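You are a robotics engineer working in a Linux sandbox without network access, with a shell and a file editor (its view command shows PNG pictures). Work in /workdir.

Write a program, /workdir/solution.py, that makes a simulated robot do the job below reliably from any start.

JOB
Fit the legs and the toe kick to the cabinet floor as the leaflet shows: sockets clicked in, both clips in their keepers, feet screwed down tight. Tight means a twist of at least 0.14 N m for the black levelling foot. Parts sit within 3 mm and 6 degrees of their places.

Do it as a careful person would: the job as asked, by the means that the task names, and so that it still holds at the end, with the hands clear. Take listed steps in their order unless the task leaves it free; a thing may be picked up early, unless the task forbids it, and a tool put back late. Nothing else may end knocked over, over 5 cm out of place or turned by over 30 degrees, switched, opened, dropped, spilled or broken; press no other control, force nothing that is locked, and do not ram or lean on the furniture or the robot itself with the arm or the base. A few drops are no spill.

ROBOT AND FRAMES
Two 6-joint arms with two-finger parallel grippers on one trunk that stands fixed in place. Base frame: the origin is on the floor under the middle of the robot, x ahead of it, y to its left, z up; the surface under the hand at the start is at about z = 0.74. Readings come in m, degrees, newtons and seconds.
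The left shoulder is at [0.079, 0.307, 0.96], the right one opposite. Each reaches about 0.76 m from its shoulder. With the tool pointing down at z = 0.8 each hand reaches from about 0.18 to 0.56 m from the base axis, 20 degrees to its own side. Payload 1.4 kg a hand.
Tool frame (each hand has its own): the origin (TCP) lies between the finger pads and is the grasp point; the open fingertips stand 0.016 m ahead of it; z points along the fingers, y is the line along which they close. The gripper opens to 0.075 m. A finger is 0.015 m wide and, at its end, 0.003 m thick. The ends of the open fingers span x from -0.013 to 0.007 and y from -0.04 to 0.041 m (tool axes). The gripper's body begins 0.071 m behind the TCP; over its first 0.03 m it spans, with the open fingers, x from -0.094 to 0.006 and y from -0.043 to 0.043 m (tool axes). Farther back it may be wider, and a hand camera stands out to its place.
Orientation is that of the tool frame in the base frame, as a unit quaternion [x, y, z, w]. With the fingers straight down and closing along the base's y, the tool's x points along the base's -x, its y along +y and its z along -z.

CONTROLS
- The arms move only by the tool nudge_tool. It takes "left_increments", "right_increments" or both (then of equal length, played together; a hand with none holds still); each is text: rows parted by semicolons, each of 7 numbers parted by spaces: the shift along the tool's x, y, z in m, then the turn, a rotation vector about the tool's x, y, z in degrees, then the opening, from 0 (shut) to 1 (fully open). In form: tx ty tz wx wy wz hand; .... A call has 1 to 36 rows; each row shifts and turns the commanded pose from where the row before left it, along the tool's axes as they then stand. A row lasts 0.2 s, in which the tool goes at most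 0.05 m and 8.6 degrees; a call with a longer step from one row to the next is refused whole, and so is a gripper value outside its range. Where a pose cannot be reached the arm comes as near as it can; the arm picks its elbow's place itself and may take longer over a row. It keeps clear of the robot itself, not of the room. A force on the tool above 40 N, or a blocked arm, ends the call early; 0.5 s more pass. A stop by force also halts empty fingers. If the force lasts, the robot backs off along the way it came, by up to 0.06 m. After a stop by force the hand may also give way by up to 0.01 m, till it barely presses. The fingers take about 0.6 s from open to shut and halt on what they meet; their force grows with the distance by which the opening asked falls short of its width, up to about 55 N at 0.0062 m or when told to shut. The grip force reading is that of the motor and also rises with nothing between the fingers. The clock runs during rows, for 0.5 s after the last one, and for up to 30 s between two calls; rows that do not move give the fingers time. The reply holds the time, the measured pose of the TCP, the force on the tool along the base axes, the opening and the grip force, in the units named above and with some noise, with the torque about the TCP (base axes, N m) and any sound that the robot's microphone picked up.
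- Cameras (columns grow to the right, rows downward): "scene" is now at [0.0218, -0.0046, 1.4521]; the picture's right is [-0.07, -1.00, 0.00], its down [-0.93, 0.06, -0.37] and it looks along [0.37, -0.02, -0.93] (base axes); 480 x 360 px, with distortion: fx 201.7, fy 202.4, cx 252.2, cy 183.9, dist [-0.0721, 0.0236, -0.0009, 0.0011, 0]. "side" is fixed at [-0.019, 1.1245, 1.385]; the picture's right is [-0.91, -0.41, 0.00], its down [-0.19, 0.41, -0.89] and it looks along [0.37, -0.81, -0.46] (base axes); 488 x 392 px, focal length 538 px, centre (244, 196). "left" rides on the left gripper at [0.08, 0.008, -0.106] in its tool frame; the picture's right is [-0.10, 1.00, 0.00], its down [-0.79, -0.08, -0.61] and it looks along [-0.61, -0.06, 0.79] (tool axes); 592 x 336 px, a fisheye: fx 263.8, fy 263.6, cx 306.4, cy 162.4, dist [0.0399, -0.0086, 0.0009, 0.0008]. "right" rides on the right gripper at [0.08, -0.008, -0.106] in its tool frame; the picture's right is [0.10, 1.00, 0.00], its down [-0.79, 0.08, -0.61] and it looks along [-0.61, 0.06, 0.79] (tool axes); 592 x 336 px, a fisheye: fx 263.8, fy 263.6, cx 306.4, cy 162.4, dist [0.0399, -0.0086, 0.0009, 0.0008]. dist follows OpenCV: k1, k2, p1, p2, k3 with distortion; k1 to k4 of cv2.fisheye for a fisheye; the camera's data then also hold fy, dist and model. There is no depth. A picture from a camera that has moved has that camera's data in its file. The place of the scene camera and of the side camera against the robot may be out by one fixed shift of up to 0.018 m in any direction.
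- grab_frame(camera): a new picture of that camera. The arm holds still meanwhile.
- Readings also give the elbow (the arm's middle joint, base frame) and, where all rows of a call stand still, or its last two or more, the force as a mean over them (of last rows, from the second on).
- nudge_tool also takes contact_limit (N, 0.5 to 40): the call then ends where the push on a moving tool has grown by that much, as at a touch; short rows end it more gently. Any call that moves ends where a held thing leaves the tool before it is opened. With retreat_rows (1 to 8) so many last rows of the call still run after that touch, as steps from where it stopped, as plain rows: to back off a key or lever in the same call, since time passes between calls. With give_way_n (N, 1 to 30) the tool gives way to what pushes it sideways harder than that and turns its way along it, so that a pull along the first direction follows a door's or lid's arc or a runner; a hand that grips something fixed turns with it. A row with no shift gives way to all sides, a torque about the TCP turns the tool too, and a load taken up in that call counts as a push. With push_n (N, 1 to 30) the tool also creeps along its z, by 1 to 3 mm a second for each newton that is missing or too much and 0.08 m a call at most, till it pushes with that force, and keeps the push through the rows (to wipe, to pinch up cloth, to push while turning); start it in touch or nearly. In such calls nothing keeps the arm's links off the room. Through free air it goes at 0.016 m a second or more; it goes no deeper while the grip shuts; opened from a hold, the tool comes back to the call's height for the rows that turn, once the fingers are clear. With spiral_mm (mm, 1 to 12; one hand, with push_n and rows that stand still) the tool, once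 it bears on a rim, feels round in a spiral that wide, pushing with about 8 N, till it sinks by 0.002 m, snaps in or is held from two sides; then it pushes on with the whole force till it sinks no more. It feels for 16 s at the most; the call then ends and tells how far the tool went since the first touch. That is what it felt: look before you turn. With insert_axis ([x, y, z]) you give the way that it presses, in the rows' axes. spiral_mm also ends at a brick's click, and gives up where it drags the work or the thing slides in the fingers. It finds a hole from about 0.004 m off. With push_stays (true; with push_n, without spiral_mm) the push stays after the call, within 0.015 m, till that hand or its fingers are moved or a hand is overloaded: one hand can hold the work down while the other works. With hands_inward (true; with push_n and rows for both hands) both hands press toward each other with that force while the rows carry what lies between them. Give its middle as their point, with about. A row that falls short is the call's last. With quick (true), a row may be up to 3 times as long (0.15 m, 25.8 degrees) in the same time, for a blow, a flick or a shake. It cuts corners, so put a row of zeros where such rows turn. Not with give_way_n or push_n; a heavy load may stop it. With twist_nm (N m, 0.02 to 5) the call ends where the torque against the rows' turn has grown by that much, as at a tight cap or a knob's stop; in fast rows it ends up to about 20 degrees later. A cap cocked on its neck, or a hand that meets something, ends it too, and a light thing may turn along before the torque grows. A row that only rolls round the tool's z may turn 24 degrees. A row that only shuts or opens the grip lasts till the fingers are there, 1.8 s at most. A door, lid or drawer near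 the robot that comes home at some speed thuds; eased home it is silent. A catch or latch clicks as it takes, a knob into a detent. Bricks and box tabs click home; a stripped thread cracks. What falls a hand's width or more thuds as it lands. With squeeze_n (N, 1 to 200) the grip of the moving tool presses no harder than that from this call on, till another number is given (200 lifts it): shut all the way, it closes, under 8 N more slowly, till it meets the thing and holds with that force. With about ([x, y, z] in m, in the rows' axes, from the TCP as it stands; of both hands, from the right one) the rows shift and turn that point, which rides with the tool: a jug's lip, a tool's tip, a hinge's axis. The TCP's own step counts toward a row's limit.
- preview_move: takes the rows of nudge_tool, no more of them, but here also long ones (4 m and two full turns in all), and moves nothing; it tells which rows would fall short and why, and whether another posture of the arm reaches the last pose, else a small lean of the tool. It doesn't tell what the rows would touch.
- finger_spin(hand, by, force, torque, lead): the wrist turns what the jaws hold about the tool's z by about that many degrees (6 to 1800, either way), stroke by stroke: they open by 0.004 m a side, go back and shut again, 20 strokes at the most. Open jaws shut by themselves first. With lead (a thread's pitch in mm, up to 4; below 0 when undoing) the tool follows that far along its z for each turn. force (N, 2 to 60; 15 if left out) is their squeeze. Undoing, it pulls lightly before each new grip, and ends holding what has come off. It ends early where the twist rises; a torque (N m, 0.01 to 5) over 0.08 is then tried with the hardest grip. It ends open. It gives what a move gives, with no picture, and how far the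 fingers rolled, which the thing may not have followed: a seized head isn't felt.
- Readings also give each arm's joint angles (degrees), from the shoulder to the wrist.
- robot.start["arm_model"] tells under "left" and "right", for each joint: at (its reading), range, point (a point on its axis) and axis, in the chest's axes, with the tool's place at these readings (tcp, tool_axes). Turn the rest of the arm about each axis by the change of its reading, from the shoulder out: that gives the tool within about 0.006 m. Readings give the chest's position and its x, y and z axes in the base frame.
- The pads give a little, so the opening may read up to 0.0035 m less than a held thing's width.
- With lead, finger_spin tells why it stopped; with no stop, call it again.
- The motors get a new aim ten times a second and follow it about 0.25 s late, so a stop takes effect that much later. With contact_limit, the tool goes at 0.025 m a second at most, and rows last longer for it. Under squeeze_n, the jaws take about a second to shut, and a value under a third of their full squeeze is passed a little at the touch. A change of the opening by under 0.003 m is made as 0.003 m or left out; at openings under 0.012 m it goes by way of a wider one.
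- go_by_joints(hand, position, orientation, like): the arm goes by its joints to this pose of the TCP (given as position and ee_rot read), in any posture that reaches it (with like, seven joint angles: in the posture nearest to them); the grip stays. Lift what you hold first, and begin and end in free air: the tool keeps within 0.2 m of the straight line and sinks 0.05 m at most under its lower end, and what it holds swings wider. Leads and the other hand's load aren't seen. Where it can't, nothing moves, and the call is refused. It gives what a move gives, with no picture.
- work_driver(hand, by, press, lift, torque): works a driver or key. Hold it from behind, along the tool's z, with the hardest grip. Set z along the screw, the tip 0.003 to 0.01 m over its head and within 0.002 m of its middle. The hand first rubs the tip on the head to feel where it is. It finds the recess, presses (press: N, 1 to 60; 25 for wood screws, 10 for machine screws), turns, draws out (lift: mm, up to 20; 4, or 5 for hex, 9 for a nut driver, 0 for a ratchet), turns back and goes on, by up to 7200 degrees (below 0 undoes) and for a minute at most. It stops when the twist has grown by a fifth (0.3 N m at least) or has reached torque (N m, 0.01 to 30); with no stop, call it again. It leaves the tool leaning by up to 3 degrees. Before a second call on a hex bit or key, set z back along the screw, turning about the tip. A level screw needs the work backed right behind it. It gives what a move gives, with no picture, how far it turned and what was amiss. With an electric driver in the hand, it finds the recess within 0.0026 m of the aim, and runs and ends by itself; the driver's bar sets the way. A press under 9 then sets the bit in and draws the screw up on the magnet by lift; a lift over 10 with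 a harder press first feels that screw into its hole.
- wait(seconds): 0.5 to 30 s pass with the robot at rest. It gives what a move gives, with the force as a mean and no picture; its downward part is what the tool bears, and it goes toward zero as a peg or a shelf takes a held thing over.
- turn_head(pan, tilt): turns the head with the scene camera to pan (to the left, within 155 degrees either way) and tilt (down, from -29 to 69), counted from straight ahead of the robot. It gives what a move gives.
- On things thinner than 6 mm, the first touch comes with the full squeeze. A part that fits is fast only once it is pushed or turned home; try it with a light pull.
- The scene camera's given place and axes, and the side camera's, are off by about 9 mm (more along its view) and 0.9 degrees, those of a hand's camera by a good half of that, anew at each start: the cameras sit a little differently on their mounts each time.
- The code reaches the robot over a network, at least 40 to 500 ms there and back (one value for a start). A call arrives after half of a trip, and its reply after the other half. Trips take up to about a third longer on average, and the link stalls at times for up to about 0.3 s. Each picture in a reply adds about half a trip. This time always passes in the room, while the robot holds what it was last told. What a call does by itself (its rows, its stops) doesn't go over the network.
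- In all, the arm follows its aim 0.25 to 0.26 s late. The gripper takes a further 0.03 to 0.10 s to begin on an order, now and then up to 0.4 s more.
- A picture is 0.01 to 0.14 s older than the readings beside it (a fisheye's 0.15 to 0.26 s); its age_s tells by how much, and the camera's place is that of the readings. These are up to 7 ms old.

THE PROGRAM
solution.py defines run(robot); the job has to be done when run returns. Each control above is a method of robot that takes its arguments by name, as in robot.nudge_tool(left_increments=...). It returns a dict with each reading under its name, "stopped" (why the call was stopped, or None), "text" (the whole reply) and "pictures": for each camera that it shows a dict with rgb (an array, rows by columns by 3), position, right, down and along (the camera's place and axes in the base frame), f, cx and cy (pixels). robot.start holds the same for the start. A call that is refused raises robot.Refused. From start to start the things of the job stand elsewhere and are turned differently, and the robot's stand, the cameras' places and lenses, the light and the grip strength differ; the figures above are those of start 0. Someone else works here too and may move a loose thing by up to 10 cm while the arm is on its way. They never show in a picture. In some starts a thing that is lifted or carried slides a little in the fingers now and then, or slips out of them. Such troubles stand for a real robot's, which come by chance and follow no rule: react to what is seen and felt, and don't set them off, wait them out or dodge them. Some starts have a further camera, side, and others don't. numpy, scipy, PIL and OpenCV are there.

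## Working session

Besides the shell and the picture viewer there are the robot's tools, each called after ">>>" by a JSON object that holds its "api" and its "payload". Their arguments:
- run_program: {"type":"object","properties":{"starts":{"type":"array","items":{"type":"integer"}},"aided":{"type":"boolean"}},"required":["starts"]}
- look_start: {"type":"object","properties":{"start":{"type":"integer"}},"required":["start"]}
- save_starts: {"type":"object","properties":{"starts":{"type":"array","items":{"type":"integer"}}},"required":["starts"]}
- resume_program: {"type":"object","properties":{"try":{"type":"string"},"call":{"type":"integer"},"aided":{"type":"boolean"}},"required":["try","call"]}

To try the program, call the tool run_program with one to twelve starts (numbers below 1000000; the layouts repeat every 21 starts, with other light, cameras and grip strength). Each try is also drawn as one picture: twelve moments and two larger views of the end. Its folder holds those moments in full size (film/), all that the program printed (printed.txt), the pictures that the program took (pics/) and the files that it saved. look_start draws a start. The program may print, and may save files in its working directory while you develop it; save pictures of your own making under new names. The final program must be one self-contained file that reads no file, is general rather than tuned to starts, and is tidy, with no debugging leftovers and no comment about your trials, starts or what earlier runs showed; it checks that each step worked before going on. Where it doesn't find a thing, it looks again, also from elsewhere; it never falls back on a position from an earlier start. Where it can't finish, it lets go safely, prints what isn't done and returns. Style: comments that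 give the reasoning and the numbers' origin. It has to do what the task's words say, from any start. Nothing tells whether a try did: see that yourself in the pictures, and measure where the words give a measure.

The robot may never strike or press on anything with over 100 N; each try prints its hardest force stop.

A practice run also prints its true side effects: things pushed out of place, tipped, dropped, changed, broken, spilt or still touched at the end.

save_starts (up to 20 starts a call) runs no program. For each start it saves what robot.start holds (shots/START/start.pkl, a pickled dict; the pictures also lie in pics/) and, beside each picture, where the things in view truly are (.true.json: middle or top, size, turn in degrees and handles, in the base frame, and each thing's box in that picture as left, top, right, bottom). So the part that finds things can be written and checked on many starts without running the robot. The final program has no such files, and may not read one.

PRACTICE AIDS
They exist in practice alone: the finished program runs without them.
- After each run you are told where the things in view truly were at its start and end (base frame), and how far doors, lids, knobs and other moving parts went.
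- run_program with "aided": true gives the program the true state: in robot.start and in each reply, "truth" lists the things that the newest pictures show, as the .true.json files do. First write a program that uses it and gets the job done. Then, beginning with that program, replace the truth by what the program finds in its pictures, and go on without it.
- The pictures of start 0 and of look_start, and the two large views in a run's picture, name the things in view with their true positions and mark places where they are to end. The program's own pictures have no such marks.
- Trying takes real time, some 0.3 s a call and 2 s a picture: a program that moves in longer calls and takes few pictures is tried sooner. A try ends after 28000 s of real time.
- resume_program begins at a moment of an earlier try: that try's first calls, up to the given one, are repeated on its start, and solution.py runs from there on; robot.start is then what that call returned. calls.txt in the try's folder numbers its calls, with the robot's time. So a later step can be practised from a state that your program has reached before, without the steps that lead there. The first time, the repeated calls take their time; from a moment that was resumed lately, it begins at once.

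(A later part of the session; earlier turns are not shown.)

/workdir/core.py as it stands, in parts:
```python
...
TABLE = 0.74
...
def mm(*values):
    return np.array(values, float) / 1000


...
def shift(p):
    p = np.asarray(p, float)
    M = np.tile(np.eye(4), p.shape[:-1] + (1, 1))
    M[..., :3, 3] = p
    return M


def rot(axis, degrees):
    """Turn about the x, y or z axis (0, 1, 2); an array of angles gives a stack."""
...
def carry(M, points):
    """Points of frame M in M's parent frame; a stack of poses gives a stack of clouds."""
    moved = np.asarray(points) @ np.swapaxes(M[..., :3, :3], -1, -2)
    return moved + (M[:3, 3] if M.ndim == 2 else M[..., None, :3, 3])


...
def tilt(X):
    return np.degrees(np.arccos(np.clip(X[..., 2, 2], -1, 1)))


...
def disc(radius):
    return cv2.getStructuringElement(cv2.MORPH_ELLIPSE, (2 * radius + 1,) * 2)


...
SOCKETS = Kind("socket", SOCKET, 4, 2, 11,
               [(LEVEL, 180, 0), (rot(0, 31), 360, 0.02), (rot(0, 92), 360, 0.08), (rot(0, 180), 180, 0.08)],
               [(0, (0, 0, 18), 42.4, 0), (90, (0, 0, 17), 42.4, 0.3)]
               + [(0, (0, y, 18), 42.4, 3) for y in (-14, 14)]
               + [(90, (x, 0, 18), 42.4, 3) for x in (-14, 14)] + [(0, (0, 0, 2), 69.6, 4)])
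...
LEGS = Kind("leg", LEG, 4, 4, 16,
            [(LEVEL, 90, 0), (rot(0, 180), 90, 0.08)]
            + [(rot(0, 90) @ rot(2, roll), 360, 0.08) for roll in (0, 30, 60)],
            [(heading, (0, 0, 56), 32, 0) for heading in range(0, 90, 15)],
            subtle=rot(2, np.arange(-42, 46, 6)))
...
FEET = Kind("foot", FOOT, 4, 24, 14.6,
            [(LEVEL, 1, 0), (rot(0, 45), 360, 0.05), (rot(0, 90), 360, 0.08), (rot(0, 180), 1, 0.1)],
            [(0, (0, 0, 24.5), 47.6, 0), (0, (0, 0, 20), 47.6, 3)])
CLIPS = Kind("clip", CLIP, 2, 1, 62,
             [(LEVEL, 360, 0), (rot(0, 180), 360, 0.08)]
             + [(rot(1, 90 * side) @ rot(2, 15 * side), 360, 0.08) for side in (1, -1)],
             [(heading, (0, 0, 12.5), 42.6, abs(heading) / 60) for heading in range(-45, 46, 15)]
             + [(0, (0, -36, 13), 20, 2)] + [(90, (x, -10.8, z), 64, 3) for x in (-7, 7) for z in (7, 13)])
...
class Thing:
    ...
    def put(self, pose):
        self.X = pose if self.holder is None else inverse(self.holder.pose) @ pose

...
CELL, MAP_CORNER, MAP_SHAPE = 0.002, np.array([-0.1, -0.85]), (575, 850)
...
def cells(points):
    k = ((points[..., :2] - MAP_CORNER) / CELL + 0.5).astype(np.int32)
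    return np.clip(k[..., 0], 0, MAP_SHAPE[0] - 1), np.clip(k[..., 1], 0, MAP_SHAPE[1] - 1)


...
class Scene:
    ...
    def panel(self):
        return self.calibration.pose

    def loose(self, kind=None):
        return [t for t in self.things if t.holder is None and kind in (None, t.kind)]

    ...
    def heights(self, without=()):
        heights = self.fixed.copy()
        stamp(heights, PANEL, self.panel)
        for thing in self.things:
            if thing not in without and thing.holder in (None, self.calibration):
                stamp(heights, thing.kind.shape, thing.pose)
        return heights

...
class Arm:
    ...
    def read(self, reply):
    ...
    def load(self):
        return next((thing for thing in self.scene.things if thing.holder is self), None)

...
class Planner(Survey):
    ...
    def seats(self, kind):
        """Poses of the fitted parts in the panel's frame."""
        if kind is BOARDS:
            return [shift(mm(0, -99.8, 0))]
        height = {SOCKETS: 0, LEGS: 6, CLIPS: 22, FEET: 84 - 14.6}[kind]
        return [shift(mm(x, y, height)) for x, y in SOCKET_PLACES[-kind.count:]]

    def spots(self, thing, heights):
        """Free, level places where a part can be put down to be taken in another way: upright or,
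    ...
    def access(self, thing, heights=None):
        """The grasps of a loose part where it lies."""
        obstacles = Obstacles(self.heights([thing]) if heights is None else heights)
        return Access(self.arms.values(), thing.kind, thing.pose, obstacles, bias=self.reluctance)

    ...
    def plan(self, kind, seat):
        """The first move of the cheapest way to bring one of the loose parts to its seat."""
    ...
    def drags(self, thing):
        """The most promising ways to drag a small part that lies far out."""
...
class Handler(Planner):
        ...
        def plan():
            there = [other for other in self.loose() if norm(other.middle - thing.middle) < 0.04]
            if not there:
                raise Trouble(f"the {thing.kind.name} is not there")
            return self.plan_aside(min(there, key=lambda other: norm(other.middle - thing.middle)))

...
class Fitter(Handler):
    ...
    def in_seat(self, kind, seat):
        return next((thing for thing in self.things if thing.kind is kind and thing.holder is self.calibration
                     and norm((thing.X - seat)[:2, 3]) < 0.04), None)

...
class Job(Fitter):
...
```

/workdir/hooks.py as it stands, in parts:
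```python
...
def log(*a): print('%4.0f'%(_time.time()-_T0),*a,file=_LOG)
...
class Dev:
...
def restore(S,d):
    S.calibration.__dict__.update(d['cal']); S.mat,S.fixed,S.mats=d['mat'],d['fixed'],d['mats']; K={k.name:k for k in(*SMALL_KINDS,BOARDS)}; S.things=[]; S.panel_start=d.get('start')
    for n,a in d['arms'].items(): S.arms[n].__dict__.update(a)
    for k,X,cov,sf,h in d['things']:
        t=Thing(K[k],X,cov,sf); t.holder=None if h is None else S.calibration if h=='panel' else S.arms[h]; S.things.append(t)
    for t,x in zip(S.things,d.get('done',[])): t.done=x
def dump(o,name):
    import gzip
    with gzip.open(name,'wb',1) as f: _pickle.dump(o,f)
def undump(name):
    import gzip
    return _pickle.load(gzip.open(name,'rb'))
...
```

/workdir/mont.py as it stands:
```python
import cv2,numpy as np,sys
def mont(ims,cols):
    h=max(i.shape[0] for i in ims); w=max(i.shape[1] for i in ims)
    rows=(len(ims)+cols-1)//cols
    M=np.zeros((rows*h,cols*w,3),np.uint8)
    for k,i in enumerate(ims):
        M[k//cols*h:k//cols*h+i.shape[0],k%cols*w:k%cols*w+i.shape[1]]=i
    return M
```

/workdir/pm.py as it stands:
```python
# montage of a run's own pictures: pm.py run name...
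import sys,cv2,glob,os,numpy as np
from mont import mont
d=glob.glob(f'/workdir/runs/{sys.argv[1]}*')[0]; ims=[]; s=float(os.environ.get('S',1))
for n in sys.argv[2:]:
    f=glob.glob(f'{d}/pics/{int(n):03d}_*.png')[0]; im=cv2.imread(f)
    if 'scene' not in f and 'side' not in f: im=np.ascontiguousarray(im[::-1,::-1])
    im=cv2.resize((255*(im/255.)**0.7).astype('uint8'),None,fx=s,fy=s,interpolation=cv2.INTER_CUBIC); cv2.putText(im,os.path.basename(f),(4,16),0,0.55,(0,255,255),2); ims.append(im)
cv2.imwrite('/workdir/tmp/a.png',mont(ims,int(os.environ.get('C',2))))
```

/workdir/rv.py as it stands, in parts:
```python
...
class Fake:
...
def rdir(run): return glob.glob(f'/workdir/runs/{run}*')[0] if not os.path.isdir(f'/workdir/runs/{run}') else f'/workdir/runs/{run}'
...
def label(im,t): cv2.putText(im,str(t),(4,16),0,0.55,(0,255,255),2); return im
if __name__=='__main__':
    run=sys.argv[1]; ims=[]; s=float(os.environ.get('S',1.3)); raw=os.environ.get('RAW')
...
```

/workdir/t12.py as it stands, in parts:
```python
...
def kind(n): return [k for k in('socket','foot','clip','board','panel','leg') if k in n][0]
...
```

View /workdir/tmp/a.png

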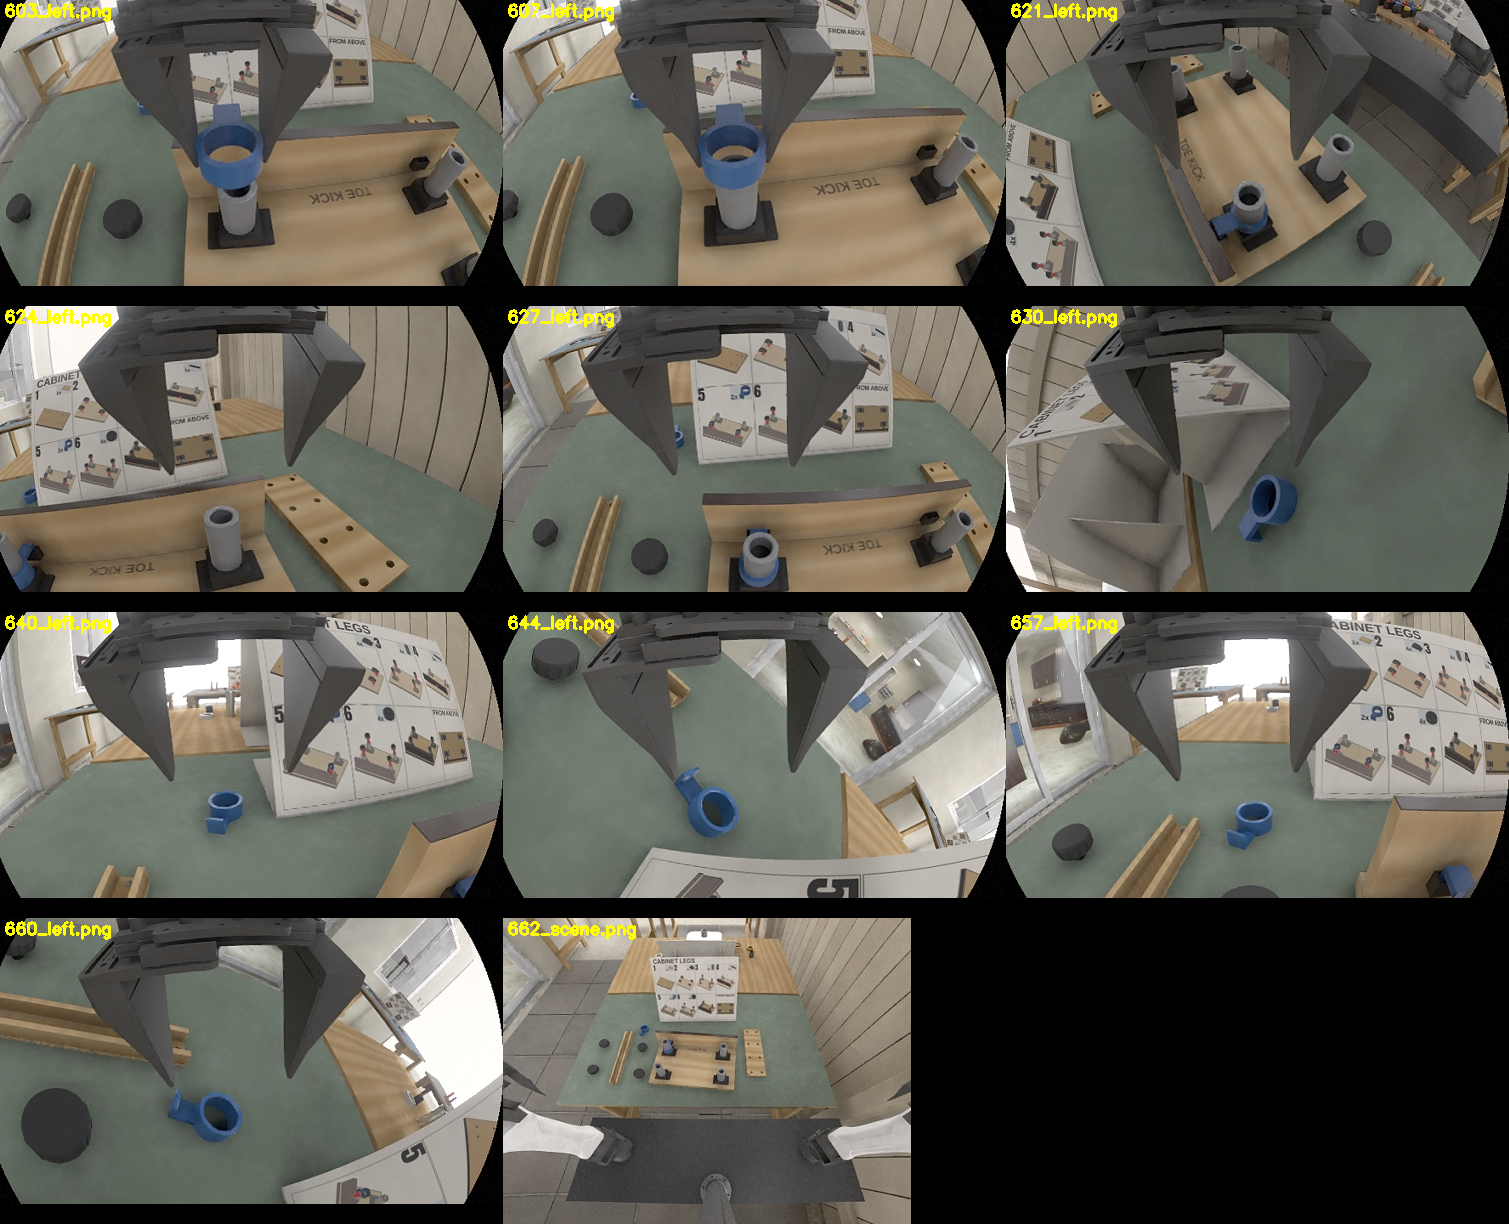

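```bash
cd /workdir && cat > t78.py <<'E'
from rv import *; import rv; rv.log=lambda *a:None
import time
def at_cp(run,call):
    S=Job(Fake()); restore(S,undump(f'{rdir(run)}/cp_{call}.gz')); Dev.scene=S; return S
if __name__=='__main__':
  S=at_cp('071_start203',586)
  t=S.loose(CLIPS)[0]; seat=[X for X in S.seats(CLIPS) if not S.in_seat(CLIPS,X)][0]
  for yaw_ in (74,-74,-106,106):
    R=rot(2,yaw_)@CLIPS.rests[1][0]; t.put(shift([0.652,0.39,TABLE])@R); t.put(shift(([0.652,0.39,0]-t.middle)*[1,1,0])@t.pose)
    t0=time.time()
    try: m=S.plan(CLIPS,S.panel@seat); r=(m.cost,m.arm.name,m.target[:3,3]*1000,tilt(m.target))
    except Trouble as e: r=e
    print(yaw_,carry(t.pose,mm(0,-40,0))*1000,'access',S.access(t).costs.min(),r,time.time()-t0)
  H=S.heights([t]); sp=S.spots(t,H); import collections; print(collections.Counter(round(tilt(X)) for X in sp)); print(sorted({tuple(np.round(X[:2,3],1)) for X in sp}))
E
python3 t78.py; C=3 S=0.85 python3 pm.py 070_start200 5 35 62 117 147 150 154 200
```

```text
74 [623.9 397.9 760. ] access inf no clip can be taken 0.043097496032714844
-74 [680.  398.2 760. ] access inf no clip can be taken 0.037868499755859375
-106 [680.1 382.1 760. ] access inf no clip can be taken 0.037937164306640625
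106 [624.  381.8 760. ] access inf no clip can be taken 0.039614200592041016
Counter({90: 224, 0: 112, 180: 112})
[(np.float64(0.3), np.float64(-0.3)), (np.float64(0.3), np.float64(-0.2)), (np.float64(0.3), np.float64(-0.1)), (np.float64(0.3), np.float64(0.0)), (np.float64(0.3), np.float64(0.1)), (np.float64(0.3), np.float64(0.2)), (np.float64(0.3), np.float64(0.3)), (np.float64(0.3), np.float64(0.4)), (np.float64(0.4), np.float64(-0.4)), (np.float64(0.4), np.float64(-0.3)), (np.float64(0.4), np.float64(0.0)), (np.float64(0.4), np.float64(0.1)), (np.float64(0.4), np.float64(0.2)), (np.float64(0.4), np.float64(0.3)), (np.float64(0.5), np.float64(-0.4)), (np.float64(0.5), np.float64(-0.3)), (np.float64(0.5), np.float64(0.0)), (np.float64(0.5), np.float64(0.1)), (np.float64(0.5), np.float64(0.2)), (np.float64(0.5), np.float64(0.3)), (np.float64(0.5), np.float64(0.4)), (np.float64(0.6), np.float64(-0.3)), (np.float64(0.6), np.float64(-0.1)), (np.float64(0.6), np.float64(-0.0)), (np.float64(0.6), np.float64(0.1)), (np.float64(0.6), np.float64(0.2)), (np.float64(0.6), np.float64(0.3))]
```

View /workdir/tmp/a.png

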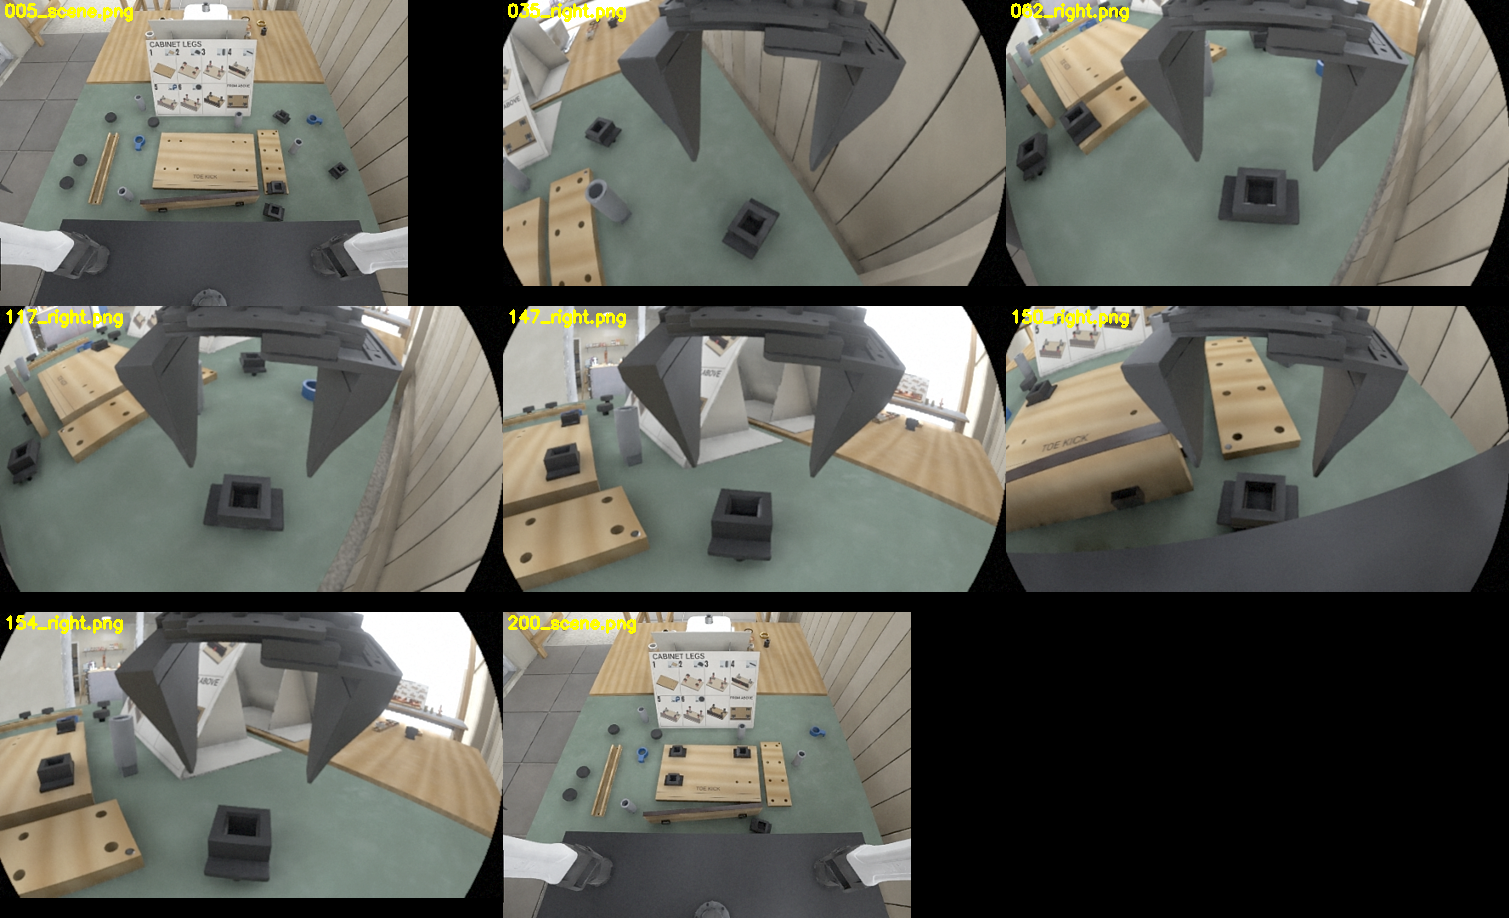

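```bash
cd /workdir && sed -n 300,696p src/p9_job.py
```

```text
        free = np.minimum(*(joint_room(arm.joints_at(self.pose(headings, h))) for h in (0, 0.04))) > 4
        free[free] = arm.clearance(tools[free], ROUND_THE_FOOT, obstacles) >= 2
        runs = [list(run) for ok, run in itertools.groupby(range(len(free)), free.__getitem__) if ok]
        self.headings = headings[max(runs, key=len, default=[0])]
        # Strokes for the thread's 3.6 turns, and a leaning tool is less exact.
        self.cost = 1300 / (np.ptp(self.headings) + 1) + ((180 - tilt(grasp)) / 25) ** 2 + 2 * arm.parked

    def pose(self, heading, height):
        return shift(height * UP) @ self.arm.scene.panel @ self.seat @ rot(2, heading) @ self.grasp

    def way(self, start, end):
        return np.linspace(start, end, 2 + int(abs(end - start) / self.STEP))

    def reached(self):
        """The heading at which the tool is now."""
        middle = self.headings.mean()
        return middle + np.degrees(untwist(self.arm.pose @ inverse(self.pose(middle, 0)))[5])


class Fitter(Handler):
    """The leaflet's steps. A seat is a pose in the panel's frame."""

    def line_up(self, thing, target, height, within, degrees=1.0):
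        """Bring a held part to a height over a target in the panel's frame."""
        arm = thing.holder
        if not self.watch(thing, self.picture(arm.name)):
            raise Trouble("the panel is not where it was")
        goal = self.holding_at(thing, self.panel @ target)
        slid = norm(carry(thing.X, thing.kind.shape.middle) - carry(arm.load_as_taken, thing.kind.shape.middle))
        if joint_room(arm.joints_at(goal)) < -1.5 or slid > 0.012 or tilt(inverse(arm.load_as_taken) @ thing.X) > 15:
            raise Trouble(f"as the {thing.kind.name} sits in the fingers, it cannot be fitted")
        arm.settle(shift(height * UP) @ goal, thing.tip, within, degrees, tries=5)
        arm.anchor(shift(height * UP) @ goal)
        return goal

    def enter(self, thing, seat, stirs, depth=0.009):
        """Get a part's tip into the mouth of its seat, and to some depth."""
        arm, stroke = thing.holder, thing.kind.stroke
        self.line_up(thing, seat, stroke + 0.007, 0.002)
        # A camera measures worst along its view, so later tries go a little short and long.
        sight = unit(carry(inverse(self.panel @ seat) @ arm.pose, CAMERA_PLACE) * [1, 1, 0])
        for offset, stir in zip(mm(0, 0, 1.5, -1.5, -1.5, 1.5, -2.5, 2.5), itertools.cycle(stirs)):
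            goal = self.line_up(thing, seat @ shift(offset * sight), stroke + 0.0025, 0.0008)

            def at(depth):
                return shift((stroke - depth) * UP) @ goal

            # The tip rests on the rim and is pushed sideways all round, under a load that eases
            # and grows again: at some moment it slides, and drops in. Stir is that push in N.
            k = np.arange(28 * (stir > 0))
            down, side = np.interp(k, (0, 17, 27), (7, 2, 7)), np.interp(k, (0, 6, 21, 27), (0.4, 1, 0.9, 0.3)) * stir
            circling = [(at(0), (s * np.cos(a), s * np.sin(a), -f)) for a, s, f in zip(np.radians(60) * k, side, down)]
            arm.work(thing.tip, [(at(0), 0 * UP), (at(0.0015), 0 * UP)] + circling
                     + [(at(depth * share), -3 * UP) for share in (1 / 3, 2 / 3, 1)])
            if arm.height_over(at(depth), thing.tip) < min(0.0045, depth / 2):
                return goal
            arm.work(thing.tip, [(at(-h), 0 * UP) for h in (0, 0.003, 0.006)])
        raise Trouble(f"the {thing.kind.name} does not find its seat")

    def push_home(self, thing, goal, force):
        """Press ever harder until a snap is heard or the force is reached, then ease off."""
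        arm, depth = thing.holder, thing.kind.stroke - 0.009
        moves = [(shift(h * UP) @ goal, -3 * UP) for h in np.linspace(depth, 0, 2 + int(depth / 0.006))]
        reached = 3
        for asked in range(min(force, 18), 55, 6):
            reply = arm.work(thing.tip, moves + [(goal, -f * UP) for f in np.arange(reached, asked + 1, 3)])
            moves, reached = [], asked
            if self.snapped or reply["short"] or arm.force[2] > force:
                break
        arm.work(thing.tip, [(goal, -f * UP) for f in np.linspace(reached, 2, 5)])

    def fit_socket(self, seat):
        socket = self.bring(SOCKETS, seat)
        self.snapped = False
        self.push_home(socket, self.enter(socket, seat, (0, 3.5)), 33)
        if not self.snapped:
            raise Trouble("the socket does not click in")
        self.let_go(socket, self.calibration)

    def fit_leg(self, seat):
        leg = self.bring(LEGS, seat)
        self.snapped = False
        self.push_home(leg, self.enter(leg, seat, (0,)), 9)
        self.let_go(leg, self.calibration)

    def fit_board(self, seat):
        """Nothing guides the board, so it is put down by sight, measured, and set again until
        its keepers stand under the tongues' places; these have 1.5 mm of play."""
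        for _ in range(6):
            board = self.in_seat(BOARDS, seat) or self.place_board(seat)
            self.measure_board(board)
            # Along the board a clip can make up for more by turning, and a fitted one proves it right.
            limits = [[0.0027, 0.003] if self.in_seat(CLIPS, X) else [0.0018, 0.0015] for X in self.seats(CLIPS)]
            if (self.keeper_errors(board, seat) < limits).all():
                return
            board.hand_to(None)
        raise Trouble("the toe kick does not come to stand in its place")

    def keeper_errors(self, board, seat):
        """How far each keeper is from its place, along the board and across it."""
        return np.abs(carry(inverse(self.panel) @ board.pose, KEEPERS) - carry(seat, KEEPERS))[:, :2]

    def place_board(self, seat):
        near = any(gap(t.pose, self.panel @ seat)[0] < 0.02 and gap(t.pose, self.panel @ seat)[1] < 6
                   for t in self.loose(BOARDS))
        if near:
            # Lifted only a little, it may even have a clip in a keeper.
            move = self.approach(lambda: self.plan(BOARDS, self.panel @ seat))
            self.grasp(move, 0.008)
        board = move.thing if near else self.bring(BOARDS, seat)
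        for clip in self.things:
            clip.done &= clip.kind is not CLIPS
        self.line_up(board, seat, 0.005 if near else 0.008, 0.002)
        arm, goal = board.holder, shift(0.004 * UP) @ self.line_up(board, seat, 0.004, 0.0012, 0.5)
        # Pressing it down would bend the wrist and push the board along by millimetres. So it is
        # lined up just above the panel, and slides the last bit as the fingers ease.
        for _ in range(30):
            heights = carry(inverse(self.panel) @ board.pose, KEEPERS)[:, 2]
            if (self.keeper_errors(board, seat) < (0.0008, 0.0006)).all() and np.abs(heights - 0.004).max() < 0.002:
                break
            arm.come_again(0.4 * arm.off(goal, board.tip), board.tip)
        self.let_go(board, self.calibration)
        return board

    def fit_clip(self, seat):
        """Slide the ring down its leg. If the tongue lands on the keeper's rim, turn it a little,
        or push the ring across its play on the leg."""
        board, clip = self.in_seat(BOARDS, self.seats(BOARDS)[0]), self.bring(CLIPS, seat)
        x, y, _ = min(carry(inverse(seat) @ board.X, KEEPERS), key=norm)
        arm, goal = clip.holder, self.enter(clip, seat @ rot(2, np.clip(np.degrees(x / -y), -2, 2)), (2.5,))
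        across = y - carry(inverse(seat) @ self.seats(BOARDS)[0], KEEPERS)[0, 1]
        push = np.copysign(0.0025, across)
        # Only a board that has stayed in its place has the tongue in its keeper.
        board.done = False
        arm.work(clip.tip, [(shift(h * UP) @ goal, -UP) for h in (0.045, 0.035, 0.025, 0.017)], rest=0)
        for turn, aside in ((0, np.clip(2 * across, -0.002, 0.002)), (2, push), (-2, push), (0, -push), (4, 0), (-4, 0)):
            tried = goal @ clip.X @ shift([0, aside, 0]) @ rot(2, turn) @ inverse(clip.X)
            arm.work(clip.tip, [(shift(h * UP) @ tried, -f * UP)
                                for h, f in ((0.015, 0), (0.011, 1), (0.008, 1), (0.005, 1), (0.002, 2), (0, 3))], rest=2)
            if arm.height_over(goal, clip.tip) < 0.0042:
                return self.let_go(clip, self.calibration)
            arm.work(clip.tip, [(shift(h * UP) @ tried, 0 * UP) for h in (0.01, 0.016)])
        raise Trouble("the clip's tongue does not go into its keeper")

    def fit_foot(self, seat):
        """Stand the stud in the leg, where it sinks 5 mm before it meets the thread."""
        foot = self.bring(FEET, seat)
        self.enter(foot, seat, (2.5,), 0.005)
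        foot.holder.send([shift(0.001 * UP) @ foot.holder.aim])
        self.let_go(foot, self.calibration)
        foot.X = seat @ shift((FEET.stroke - 0.005) * UP)

    # -- screwing

    def screw_down(self, foot, seat):
        """Turn the foot down stroke by stroke, with the arm and grasp that sweep farthest."""
        obstacles = Obstacles(self.heights([foot]))
        sweep = min((Sweep(arm, seat, grasp, obstacles) for arm in self.arms.values()
                     for grasp in FEET.grasps[(tilt(FEET.grasps) > 125) & (FEET.costs == 0)]), key=lambda sweep: sweep.cost)
        arm, first, height = sweep.arm, sweep.headings[0], (foot.X - seat)[2, 3]
        if len(sweep.headings) < 3:
            raise Trouble("no hand can turn the foot")
        arm.travel(sweep.pose(first, 0.04), FULL_OPENING)
        view = self.picture(arm.name)
        if not self.measure(foot, view) or norm((foot.X - seat)[:2, 3]) > 0.006:
            self.check(foot, seat @ shift(height * UP), 0.006, 12)
        arm.settle(sweep.pose(first, height + 0.018), sweep.tip, 0.002, 2, tries=2)
        unseen = 360
        for _ in range(int(2400 / np.ptp(sweep.headings))):
            arm.settle(sweep.pose(first, height), sweep.tip, tries=3)
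            if unseen > 180:
                # A look now and then tells whether the thread draws the foot down as it should.
                height, unseen = self.foot_height(foot, sweep, height), 0
                arm.settle(sweep.pose(first, height), sweep.tip, tries=2)
            arm.anchor(sweep.pose(first, height))
            tight, now, height = self.stroke(sweep, height)
            if tight:
                height = self.foot_height(foot, sweep, height)
                self.withdraw(arm)
                if height > 0.0025:
                    raise Trouble("the foot jams before it is down")
                return
            arm.work(sweep.tip, [(sweep.pose(p, height), 0 * UP) for p in sweep.way(now, first)])
            unseen += first - now
        raise Trouble("the foot does not come tight")

    def foot_height(self, foot, sweep, expected):
        """How far the foot stands above its seat, seen from between the open fingers."""
        foot.X, foot.cov = sweep.seat @ shift(expected * UP), spread((1.5, 1.5, 0.5), (0.5, 0.5, 0))
        self.measure(foot, self.picture(sweep.arm.name))
        return max(0, (foot.X - sweep.seat)[2, 3])

    def stroke(self, sweep, height):
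        """Grip, turn and open. Whether the foot came tight, and the heading and height reached."""
        arm, first, now = sweep.arm, sweep.headings[0], sweep.headings[0]

        def sunk(heading):
            return max(0, height - (first - heading) / 360 * PITCH)

        def turn(headings, push, **options):
            return arm.work(sweep.tip, [(sweep.pose(p, sunk(p)), -push * UP) for p in headings], **options)

        def tighten():
            """Against the thread's end each further degree adds about 0.1 N m."""
            for more in np.arange(1.5, 14, 1.5):
                turn([now - more], 1, rest=2, squeeze_n=28)
                if arm.torque[2] > TIGHT and arm.send([], rest=3) and arm.torque[2] > TIGHT:
                    return True
            return False

        # The thread ends abruptly. The pads, squeezing 14 N, slip at about 0.5 N m and so spare
        # it; the stop on twist, which friction can also set off, keeps the slipping short.
        # That stop needs the turn in pieces, as it takes its direction from the whole call.
        arm.send([], 0, rest=2, squeeze_n=14)
        tight, limits, last = False, [0.07, 0.14, 0.25], sweep.headings[-1]
        while limits and now > last and not tight and abs(arm.width - FEET.widths[0]) < 0.005:
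            start, now = now, max(now - (120 if sunk(now) > 0.003 else 45), last)
            if turn(sweep.way(start, now), 2, twist_nm=limits[0])["short"] or arm.torque[2] > 0.2:
                now, limits = sweep.reached(), limits[1:]
                tight = tighten()
                now = sweep.reached()
                if not tight:
                    arm.send([], rest=1, squeeze_n=14)
        # The fingers open while they still twist, so that nothing turns the foot back.
        arm.send([], ROUND_THE_FOOT, rest=3)
        return tight, now, sunk(now)

    # -- checking

    def in_seat(self, kind, seat):
        return next((thing for thing in self.things if thing.kind is kind and thing.holder is self.calibration
                     and norm((thing.X - seat)[:2, 3]) < 0.04), None)

    def measure(self, thing, view):
        """Measure a fitted part against the panel."""
        return self.see_panel(view) and self.see(view, thing, spread(1, 1), spread(4, 6), least=0.45)

    def check(self, thing, seat, within, degrees):
        """See that a part is in its place; if it is not, it counts as loose again."""
        def pictures():
            # The hand that has just let go sees it from above, unless the board is in the way.
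            for arm in self.arms.values():
                if norm(arm.pose[:3, 3] - thing.middle) < 0.1 and thing.kind is not CLIPS:
                    yield self.picture(arm.name)
            yield from self.views(thing.middle, 0.09, thing)

        seen = 0
        for view in pictures():
            if self.measure(thing, view):
                X = min(inverse(seat) @ thing.X @ thing.kind.alike, key=lambda X: gap(X, LEVEL)[1])
                angle = tilt(X) if thing.kind in (LEGS, FEET) else gap(X, LEVEL)[1]
                # A distance from the camera is less sure than a direction; least so that of a clip,
                # whose tongue is hidden, and which was felt to go down.
                middle = thing.kind.shape.middle
                off, sight = carry(X, middle) - middle, unit(carry(inverse(self.panel @ seat), view.pose[:3, 3]) - middle)
                off -= (0.72 if thing.kind is CLIPS else 0.4) * (off @ sight) * sight
                if norm(off) < within and angle < degrees:
                    return
                seen += 1
        thing.hand_to(None)
        if not seen:
            self.things.remove(thing)
        raise Trouble(f"the {thing.kind.name} is not in its place")

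    def measure_board(self, board):
        """Look across both ends of the board; only they and the keepers show a slide along it."""
        slides = shift(grid((-15, 15), (0, 0), (0, 0), 1.5))
        board.cov = board.cov + spread((4, 1, 0), (0, 0, 0.3))
        for end in carry(self.panel, mm((-150, -85, 30), (150, -85, 30))):
            if not any(self.see_standing(view, board, slides)
                       for view in self.views(end, 0.1, count=2, facing=self.panel[:3, 1])):
                self.things.remove(board)
                raise Trouble("the toe kick is not where it was put")


# --------------------------------------------------------------------------------------- job

class Job(Fitter):
    def open_steps(self):
        """The seats whose part is not yet fitted and checked, in the leaflet's order. Far seats
        come first, as the hand has to lean over the near ones to reach them."""
        return [(kind, seat) for kind in LEAFLET_ORDER
                for seat in sorted(self.seats(kind), key=lambda X: -(self.panel @ X)[0, 3])
                if not getattr(self.in_seat(kind, seat), "done", False)]

    def prepare(self):
        self.inspect()
        self.search(self.missing)
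        self.gather()

    def make_reachable(self):
        """Fingers can only hold the toe kick upright, and so they reach less far than for the rest."""
        for _ in range(3):
            way = self.panel_way()
            if way is None:
                return
            self.draw_panel(way)

    def restore_panel(self):
        """Put the panel back; it stops 15 mm short, as the leaflet may stand right behind."""
        for _ in range(3):
            way = (self.panel_start - self.panel)[:3, 3] * [1, 1, 0]
            if way[0] < 0.035:
                return
            self.push_panel(way - 0.015 * unit(way))
        raise Trouble("the panel does not go back to its place")

    def step(self, kind, seat):
        # The panel lies loose and creeps a little under each push.
        self.calibration.loosen_panel(0.5, 0.1)
        if kind is LEGS and not any(thing.kind is LEGS and thing.done for thing in self.things):
            self.make_reachable()
        if kind is BOARDS or self.in_seat(kind, seat) is None:
            {SOCKETS: self.fit_socket, LEGS: self.fit_leg, BOARDS: self.fit_board,
             CLIPS: self.fit_clip, FEET: self.fit_foot}[kind](seat)
        thing = self.in_seat(kind, seat)
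        if kind is FEET:
            self.screw_down(thing, seat)
        elif kind is not BOARDS:
            # The job allows 3 mm and 6 degrees. A socket that has clicked can be nowhere else.
            self.check(thing, seat, *((0.005, 8) if kind is SOCKETS else (0.003, 5.5)))
        if kind not in (BOARDS, CLIPS):
            thing.X = seat
        thing.done = True

    def recover(self):
        """Open empty hands before they move, put down what is held, and take stock."""
        for arm in self.arms.values():
            if arm.load is None and not arm.opening:
                arm.send([], max(arm.width + GAPE, 0.04), rest=3)
        for arm in self.arms.values():
            # Only a panel that has moved is worth taking a part past the table's edge, out of
            # the head's view. With the long board a hand cannot get there at all.
            if arm.load and arm.load.kind is not BOARDS and self.see_panel(self.picture(arm.name)) is False:
                self.look_round()
            if arm.load:
                self.set_down(self.plan_aside(arm.load))
        self.look_round()

    def attempt(self, action, *arguments):
        """Whether an action goes through. Whatever stops it, the hands must stay in control."""
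        try:
            action(*arguments)
            return True
        except Exception as trouble:
            self.note(trouble)
            return False

    def note(self, trouble):
        print(f"Setback: {trouble}.")
        self.intent = None
        for arm in self.arms.values():
            if not arm.parked:
                arm.mishaps.append(arm.pose)

    def work(self):
        """Go on with the first open step; after a mishap take stock and try again."""
        self.panel_start = self.panel
        setbacks, fewest, in_order = 0, np.inf, self.attempt(self.prepare)
        while self.open_steps() and setbacks < 10:
            setbacks += 1
            if len(self.open_steps()) < fewest:
                setbacks, fewest = 0, len(self.open_steps())
                for arm in self.arms.values():
                    arm.mishaps.clear()
            in_order = (in_order or self.attempt(self.recover)) and self.attempt(self.step, *self.open_steps()[0])
        if not self.open_steps() and not any(self.attempt(self.restore_panel) for _ in range(2)):
            print("Not done: the panel lies nearer to the robot than it did.")

    def clear_away(self, arm):
        """What is still held is stood on whatever lies under it, never dropped."""
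        if arm.load:
            self.lower(arm.load, 0.3)
            self.let_go(arm.load, None)
        elif not arm.parked:
            arm.send([], max(arm.width, arm.opening, 0.064), rest=3)
            arm.send([shift(0.03 * UP) @ arm.read_pose])
        arm.park()

    def finish(self):
        if any(arm.load for arm in self.arms.values()):
            self.attempt(self.recover)
        for arm in self.arms.values():
            if not any(self.attempt(self.clear_away, arm) for _ in range(3)):
                print(f"Not done: the {arm.name} hand is not back at the robot's side.")
        for kind, seat in self.open_steps():
            print(f"Not done: the {kind.name} at {np.round(seat[:2, 3], 3)} m from the panel's middle.")


def run(robot):
    job = Job(robot)
    # What the head does not make out straight ahead, it may when turned.
    if not any(job.attempt(job.begin, pan) for pan in (0, 15, -15)):
        print("Not done: anything, as the table could not be made out.")
        return
    job.work()
    job.finish()
```

```bash
cd /workdir && python3 - <<'E'
import glob,re,os,collections
best={}
for d in sorted(glob.glob('runs/0[4-7]*')):
    if not os.path.exists(d+'/log.txt') or not os.path.exists(d+'/survey.gz'): continue
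    L=open(d+'/log.txt').read(); st=int(d.split('start')[-1].split('_')[0])
    steps=re.findall(r'== STEP (\w+).*? call (\d+)',L)
    first={}
    for k,c in steps:
        if os.path.exists(f'{d}/cp_{c}.gz'): first.setdefault(k,int(c))
    if len(first)==5: best[st%21]=(os.path.basename(d),first)
print(len(best)); import json; json.dump(best,open('tmp/stages.json','w'))
for k in sorted(best): print(k,best[k])
E
```

```text
21
0 ('068_start168', {'socket': 66, 'leg': 283, 'toe': 398, 'clip': 428, 'foot': 548})
1 ('068_start169', {'socket': 52, 'leg': 216, 'toe': 341, 'clip': 428, 'foot': 523})
2 ('068_start170', {'socket': 56, 'leg': 184, 'toe': 309, 'clip': 374, 'foot': 571})
3 ('068_start171', {'socket': 42, 'leg': 224, 'toe': 366, 'clip': 417, 'foot': 554})
4 ('068_start172', {'socket': 45, 'leg': 189, 'toe': 319, 'clip': 367, 'foot': 463})
5 ('069_start194', {'socket': 39, 'leg': 239, 'toe': 386, 'clip': 477, 'foot': 598})
6 ('069_start174', {'socket': 42, 'leg': 219, 'toe': 325, 'clip': 352, 'foot': 439})
7 ('048_start112', {'socket': 45, 'leg': 172, 'toe': 278, 'clip': 386, 'foot': 501})
8 ('048_start113', {'socket': 42, 'leg': 196, 'toe': 323, 'clip': 445, 'foot': 553})
9 ('048_start114', {'socket': 60, 'leg': 209, 'toe': 350, 'clip': 423, 'foot': 498})
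10 ('069_start178', {'socket': 45, 'leg': 224, 'toe': 342, 'clip': 396, 'foot': 495})
11 ('071_start200', {'socket': 42, 'leg': 177, 'toe': 311, 'clip': 363, 'foot': 457})
12 ('054_start138', {'socket': 48, 'leg': 195, 'toe': 310, 'clip': 339, 'foot': 438})
13 ('054_start118', {'socket': 46, 'leg': 237, 'toe': 374, 'clip': 486, 'foot': 566})
14 ('071_start203', {'socket': 39, 'leg': 239, 'toe': 430, 'clip': 484, 'foot': 642})
15 ('054_start120', {'socket': 42, 'leg': 221, 'toe': 330, 'clip': 357, 'foot': 423})
16 ('054_start121', {'socket': 48, 'leg': 211, 'toe': 319, 'clip': 378, 'foot': 468})
17 ('071_start206', {'socket': 50, 'leg': 202, 'toe': 306, 'clip': 359, 'foot': 445})
18 ('054_start123', {'socket': 45, 'leg': 172, 'toe': 309, 'clip': 383, 'foot': 479})
19 ('054_start124', {'socket': 51, 'leg': 178, 'toe': 286, 'clip': 314, 'foot': 424})
20 ('068_start188', {'socket': 42, 'leg': 197, 'toe': 414, 'clip': 549, 'foot': 674})
```

```bash
cd /workdir && grep -c "no longer where" runs/0[3-7]*/log.txt | grep -v ":0" | head -30; ls -d runs/0[4-7]* | wc -l
cat > t79.py <<'E'
# Monte Carlo: how often is there no plan for a displaced / overturned part?
from t78 import *
import json,collections,pickle
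mode,part=sys.argv[1],int(sys.argv[2]); N=int(sys.argv[3]); stages=json.load(open('tmp/stages.json')); out=[]
def solvable(S,t):
    H=S.heights([t])
    if np.isfinite(S.access(t).costs).any(): return 'grasp'
    if any(np.isfinite(d.cost) for d in S.drags(t)): return 'drag'
    if np.isfinite(S.access(t,S.heights(S.loose())).costs).any(): return 'blocked by loose'
    for r in (1,2,3):
        if np.isfinite(S.access(t,np.maximum(cv2.erode(H,disc(r)),TABLE)).costs).any(): return 'eroded%d'%r
    if np.isfinite(S.access(t,np.full(MAP_SHAPE,TABLE,np.float32)).costs).any(): return 'blocked by fixed'
    return 'unreachable'
for L in range(part,21,2):
    run,first=stages[str(L)]; rng=np.random.default_rng(L)
    for kind,key in((SOCKETS,'socket'),(LEGS,'leg'),(CLIPS,'clip'),(FEET,'foot')):
        S=at_cp(run,first[key])
        for t in S.loose(kind):
            X=t.pose; H=cv2.dilate(S.heights([t]),disc(4)); n=0
            for _ in range(200):
                if n>=N: break
                a=rng.uniform(0,2*np.pi); d=rng.uniform(0.04,0.1); Y=shift([d*np.cos(a),d*np.sin(a),0])@X; rest=0
                if mode=='rest':
                    rest=rng.integers(1,len(kind.rests)); Y=shift([*Y[:2,3],TABLE])@rot(2,rng.uniform(0,360))@kind.rests[rest][0]
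                P=carry(Y,kind.points)
                if H[cells(P)].max()>TABLE+0.003 or not S.mat[cells(P)].all() or P[:,0].mean()<0.19: continue
                n+=1; t.put(Y); out.append((L,kind.name,int(rest),solvable(S,t),t.middle,Y,X)); t.put(X)
pickle.dump(out,open(f'tmp/mc_{mode}_{part}.pkl','wb'))
E
(time (python3 t79.py move 0 3 & python3 t79.py move 1 3; wait)) 2>&1 | tail -5
cat > t80.py <<'E'
import pickle,sys,collections,numpy as np
o=sum((pickle.load(open(f'tmp/mc_{sys.argv[1]}_{p}.pkl','rb')) for p in(0,1)),[])
for k in sorted({(r[1],r[2]) for r in o}): print(k,dict(collections.Counter(r[3] for r in o if (r[1],r[2])==k).most_common()))
if len(sys.argv)>2:
  for r in o:
    if r[3] in sys.argv[2:]: print(r[0],r[1],r[2],r[3],np.round(r[4]*1000).astype(int))
E
python3 t80.py move unreachable "blocked by fixed"
```

```text
runs/031_start3/log.txt:9
runs/031_start4/log.txt:4
runs/039_start26/log.txt:3
runs/041_start56/log.txt:1
runs/047_start106/log.txt:4
runs/047_start119/log.txt:3
runs/048_start112/log.txt:1
runs/054_start123/log.txt:1
runs/068_start171/log.txt:1
runs/068_start172/log.txt:1
runs/068_start173/log.txt:1
84

real	0m17.264s
user	0m30.472s
sys	0m0.858s
('clip', 0) {'grasp': 122, 'drag': 3, 'unreachable': 1}
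('foot', 0) {'grasp': 249, 'drag': 3}
('leg', 0) {'grasp': 253, 'blocked by loose': 6, 'unreachable': 2}
('socket', 0) {'grasp': 225, 'unreachable': 8, 'drag': 7}
0 socket 0 unreachable [ 757 -413  755]
4 leg 0 unreachable [ 796 -256  779]
14 socket 0 unreachable [ 818 -220  756]
14 socket 0 unreachable [ 833 -150  756]
14 clip 0 unreachable [852 385 751]
16 socket 0 unreachable [ 801 -488  759]
16 socket 0 unreachable [ 821 -399  759]
5 socket 0 unreachable [ 854 -236  755]
5 socket 0 unreachable [ 842 -264  755]
5 socket 0 unreachable [ 840 -240  755]
9 leg 0 unreachable [ 798 -416  779]
```

```bash
cd /workdir && (python3 t79.py rest 0 6 & python3 t79.py rest 1 6; wait) 2>&1 | tail -5; python3 t80.py rest; sed -n 130,166p src/p2_shapes.py
```

```text
('clip', 1) {'grasp': 62, 'drag': 6, 'unreachable': 2}
('clip', 2) {'grasp': 62, 'drag': 10, 'unreachable': 9, 'blocked by loose': 3}
('clip', 3) {'grasp': 72, 'drag': 16, 'unreachable': 9, 'blocked by fixed': 1}
('foot', 1) {'grasp': 155, 'drag': 5, 'unreachable': 2, 'eroded1': 1}
('foot', 2) {'grasp': 173, 'drag': 5, 'eroded2': 1}
('foot', 3) {'grasp': 161, 'drag': 1}
('leg', 1) {'grasp': 173, 'blocked by loose': 4, 'drag': 2}
('leg', 2) {'grasp': 89, 'drag': 19, 'blocked by loose': 6, 'eroded2': 1, 'eroded1': 1, 'blocked by fixed': 1, 'eroded3': 1}
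('leg', 3) {'grasp': 86, 'drag': 14, 'blocked by loose': 10, 'eroded3': 1}
('leg', 4) {'grasp': 77, 'drag': 19, 'blocked by loose': 12, 'blocked by fixed': 2, 'unreachable': 2, 'eroded1': 1, 'eroded2': 1}
('socket', 1) {'grasp': 123, 'drag': 9, 'unreachable': 8}
('socket', 2) {'grasp': 167, 'drag': 20, 'unreachable': 8, 'blocked by loose': 4, 'eroded2': 2, 'blocked by fixed': 1}
('socket', 3) {'grasp': 102, 'drag': 17, 'unreachable': 11, 'blocked by loose': 7, 'eroded1': 1}
                j = near[m]
                depth[j], stuff[j], who[j], normal[j] = t[m], solid.stuff, i, n[m] @ X[:3, :3].T
    return depth, stuff, who, normal


# ------------------------------------------------------------------------------------- parts
# Sizes in mm, measured in close pictures. Origins: the panel's top, the underside of the
# socket's plate, and the lower end of leg, foot, clip and board, each as it is when fitted.

PANEL_THICKNESS = 0.018
SOCKET_PLACES = [(x, y) for y in (80, -45) for x in (-130, 130)]
DARK = {BLACK: 1, BROWN: 0.7, GREY: 0.6}

# The long edge on the toe kick's side has a dark band.
PANEL = Shape([box((-190, 190), (-119.5, 120), (-18, 0), WOOD),
               box((-190, 190), (-120, -119.5), (-18, -0.05), BLACK)]
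              + [Tube((x + peg, y), 4.5, (-0.5, 0.05), BLACK)
                 for x, y in SOCKET_PLACES for peg in (-24, 24)], {WOOD: 1})
SOCKET = Shape([box((-34.8, 34.8), (-21.8, 21.8), (0, 4.5), BLACK)]
               + [box(*sides[::order], (4.5, 22), BLACK) for order in (1, -1)
                  for sides in (((-21, 21), (13.2, 21)), ((-21, 21), (-21, -13.2)))]
               + [Tube((x, 0), 4, (-7, 0), BLACK) for x in (-24, 24)]
               + [Ball((x, 0, -7), 4, BLACK) for x in (-24, 24)], DARK)
LEG = Shape([box((-11, 11), (-11, 11), (0, 16), GREY), Tube((0, 0), 15.9, (16, 77.7), GREY, 10.4)],
            {GREY: 1, BLACK: 0.6, WHITE: 0.3})
FOOT = Shape([Tube((0, 0), 9.3, (0, 17.5), BLACK), Tube((0, 0), 23.3, (17.5, 31.3), BLACK)], DARK)
CLIP = Shape([Tube((0, 0), 21.3, (0, 20), BLUE, 16.5), box((-10.2, 10.2), (-42.8, -18), (15.5, 20), BLUE),
              box((-10.2, 10.2), (-42.8, -38.5), (0, 15.5), BLUE)], {BLUE: 1})
KEEPERS = mm((-130, 14, 0), (130, 14, 0))
# Brown front and top, bare back with a loop, the keeper, for each front leg.
BOARD = Shape([box((-190, 190), (-7.3, 7.8), (0, 84.5), WOOD),
               box((-190, 190), (-7.8, -7.3), (0, 85), BROWN),
               box((-190, 190), (-7.8, 7.8), (84.5, 85), BROWN)]
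              + [box(np.add(x, span), y, (18, 32), BLACK) for x in (-130, 130)
                 for span, y in (((-14, 14), (7.8, 10.5)), ((-14, 14), (18, 20.5)),
                                 ((-14, -11.5), (8, 20)), ((11.5, 14), (8, 20)))],
              {BROWN: 1, BLACK: 0.8, WOOD: 1})
```

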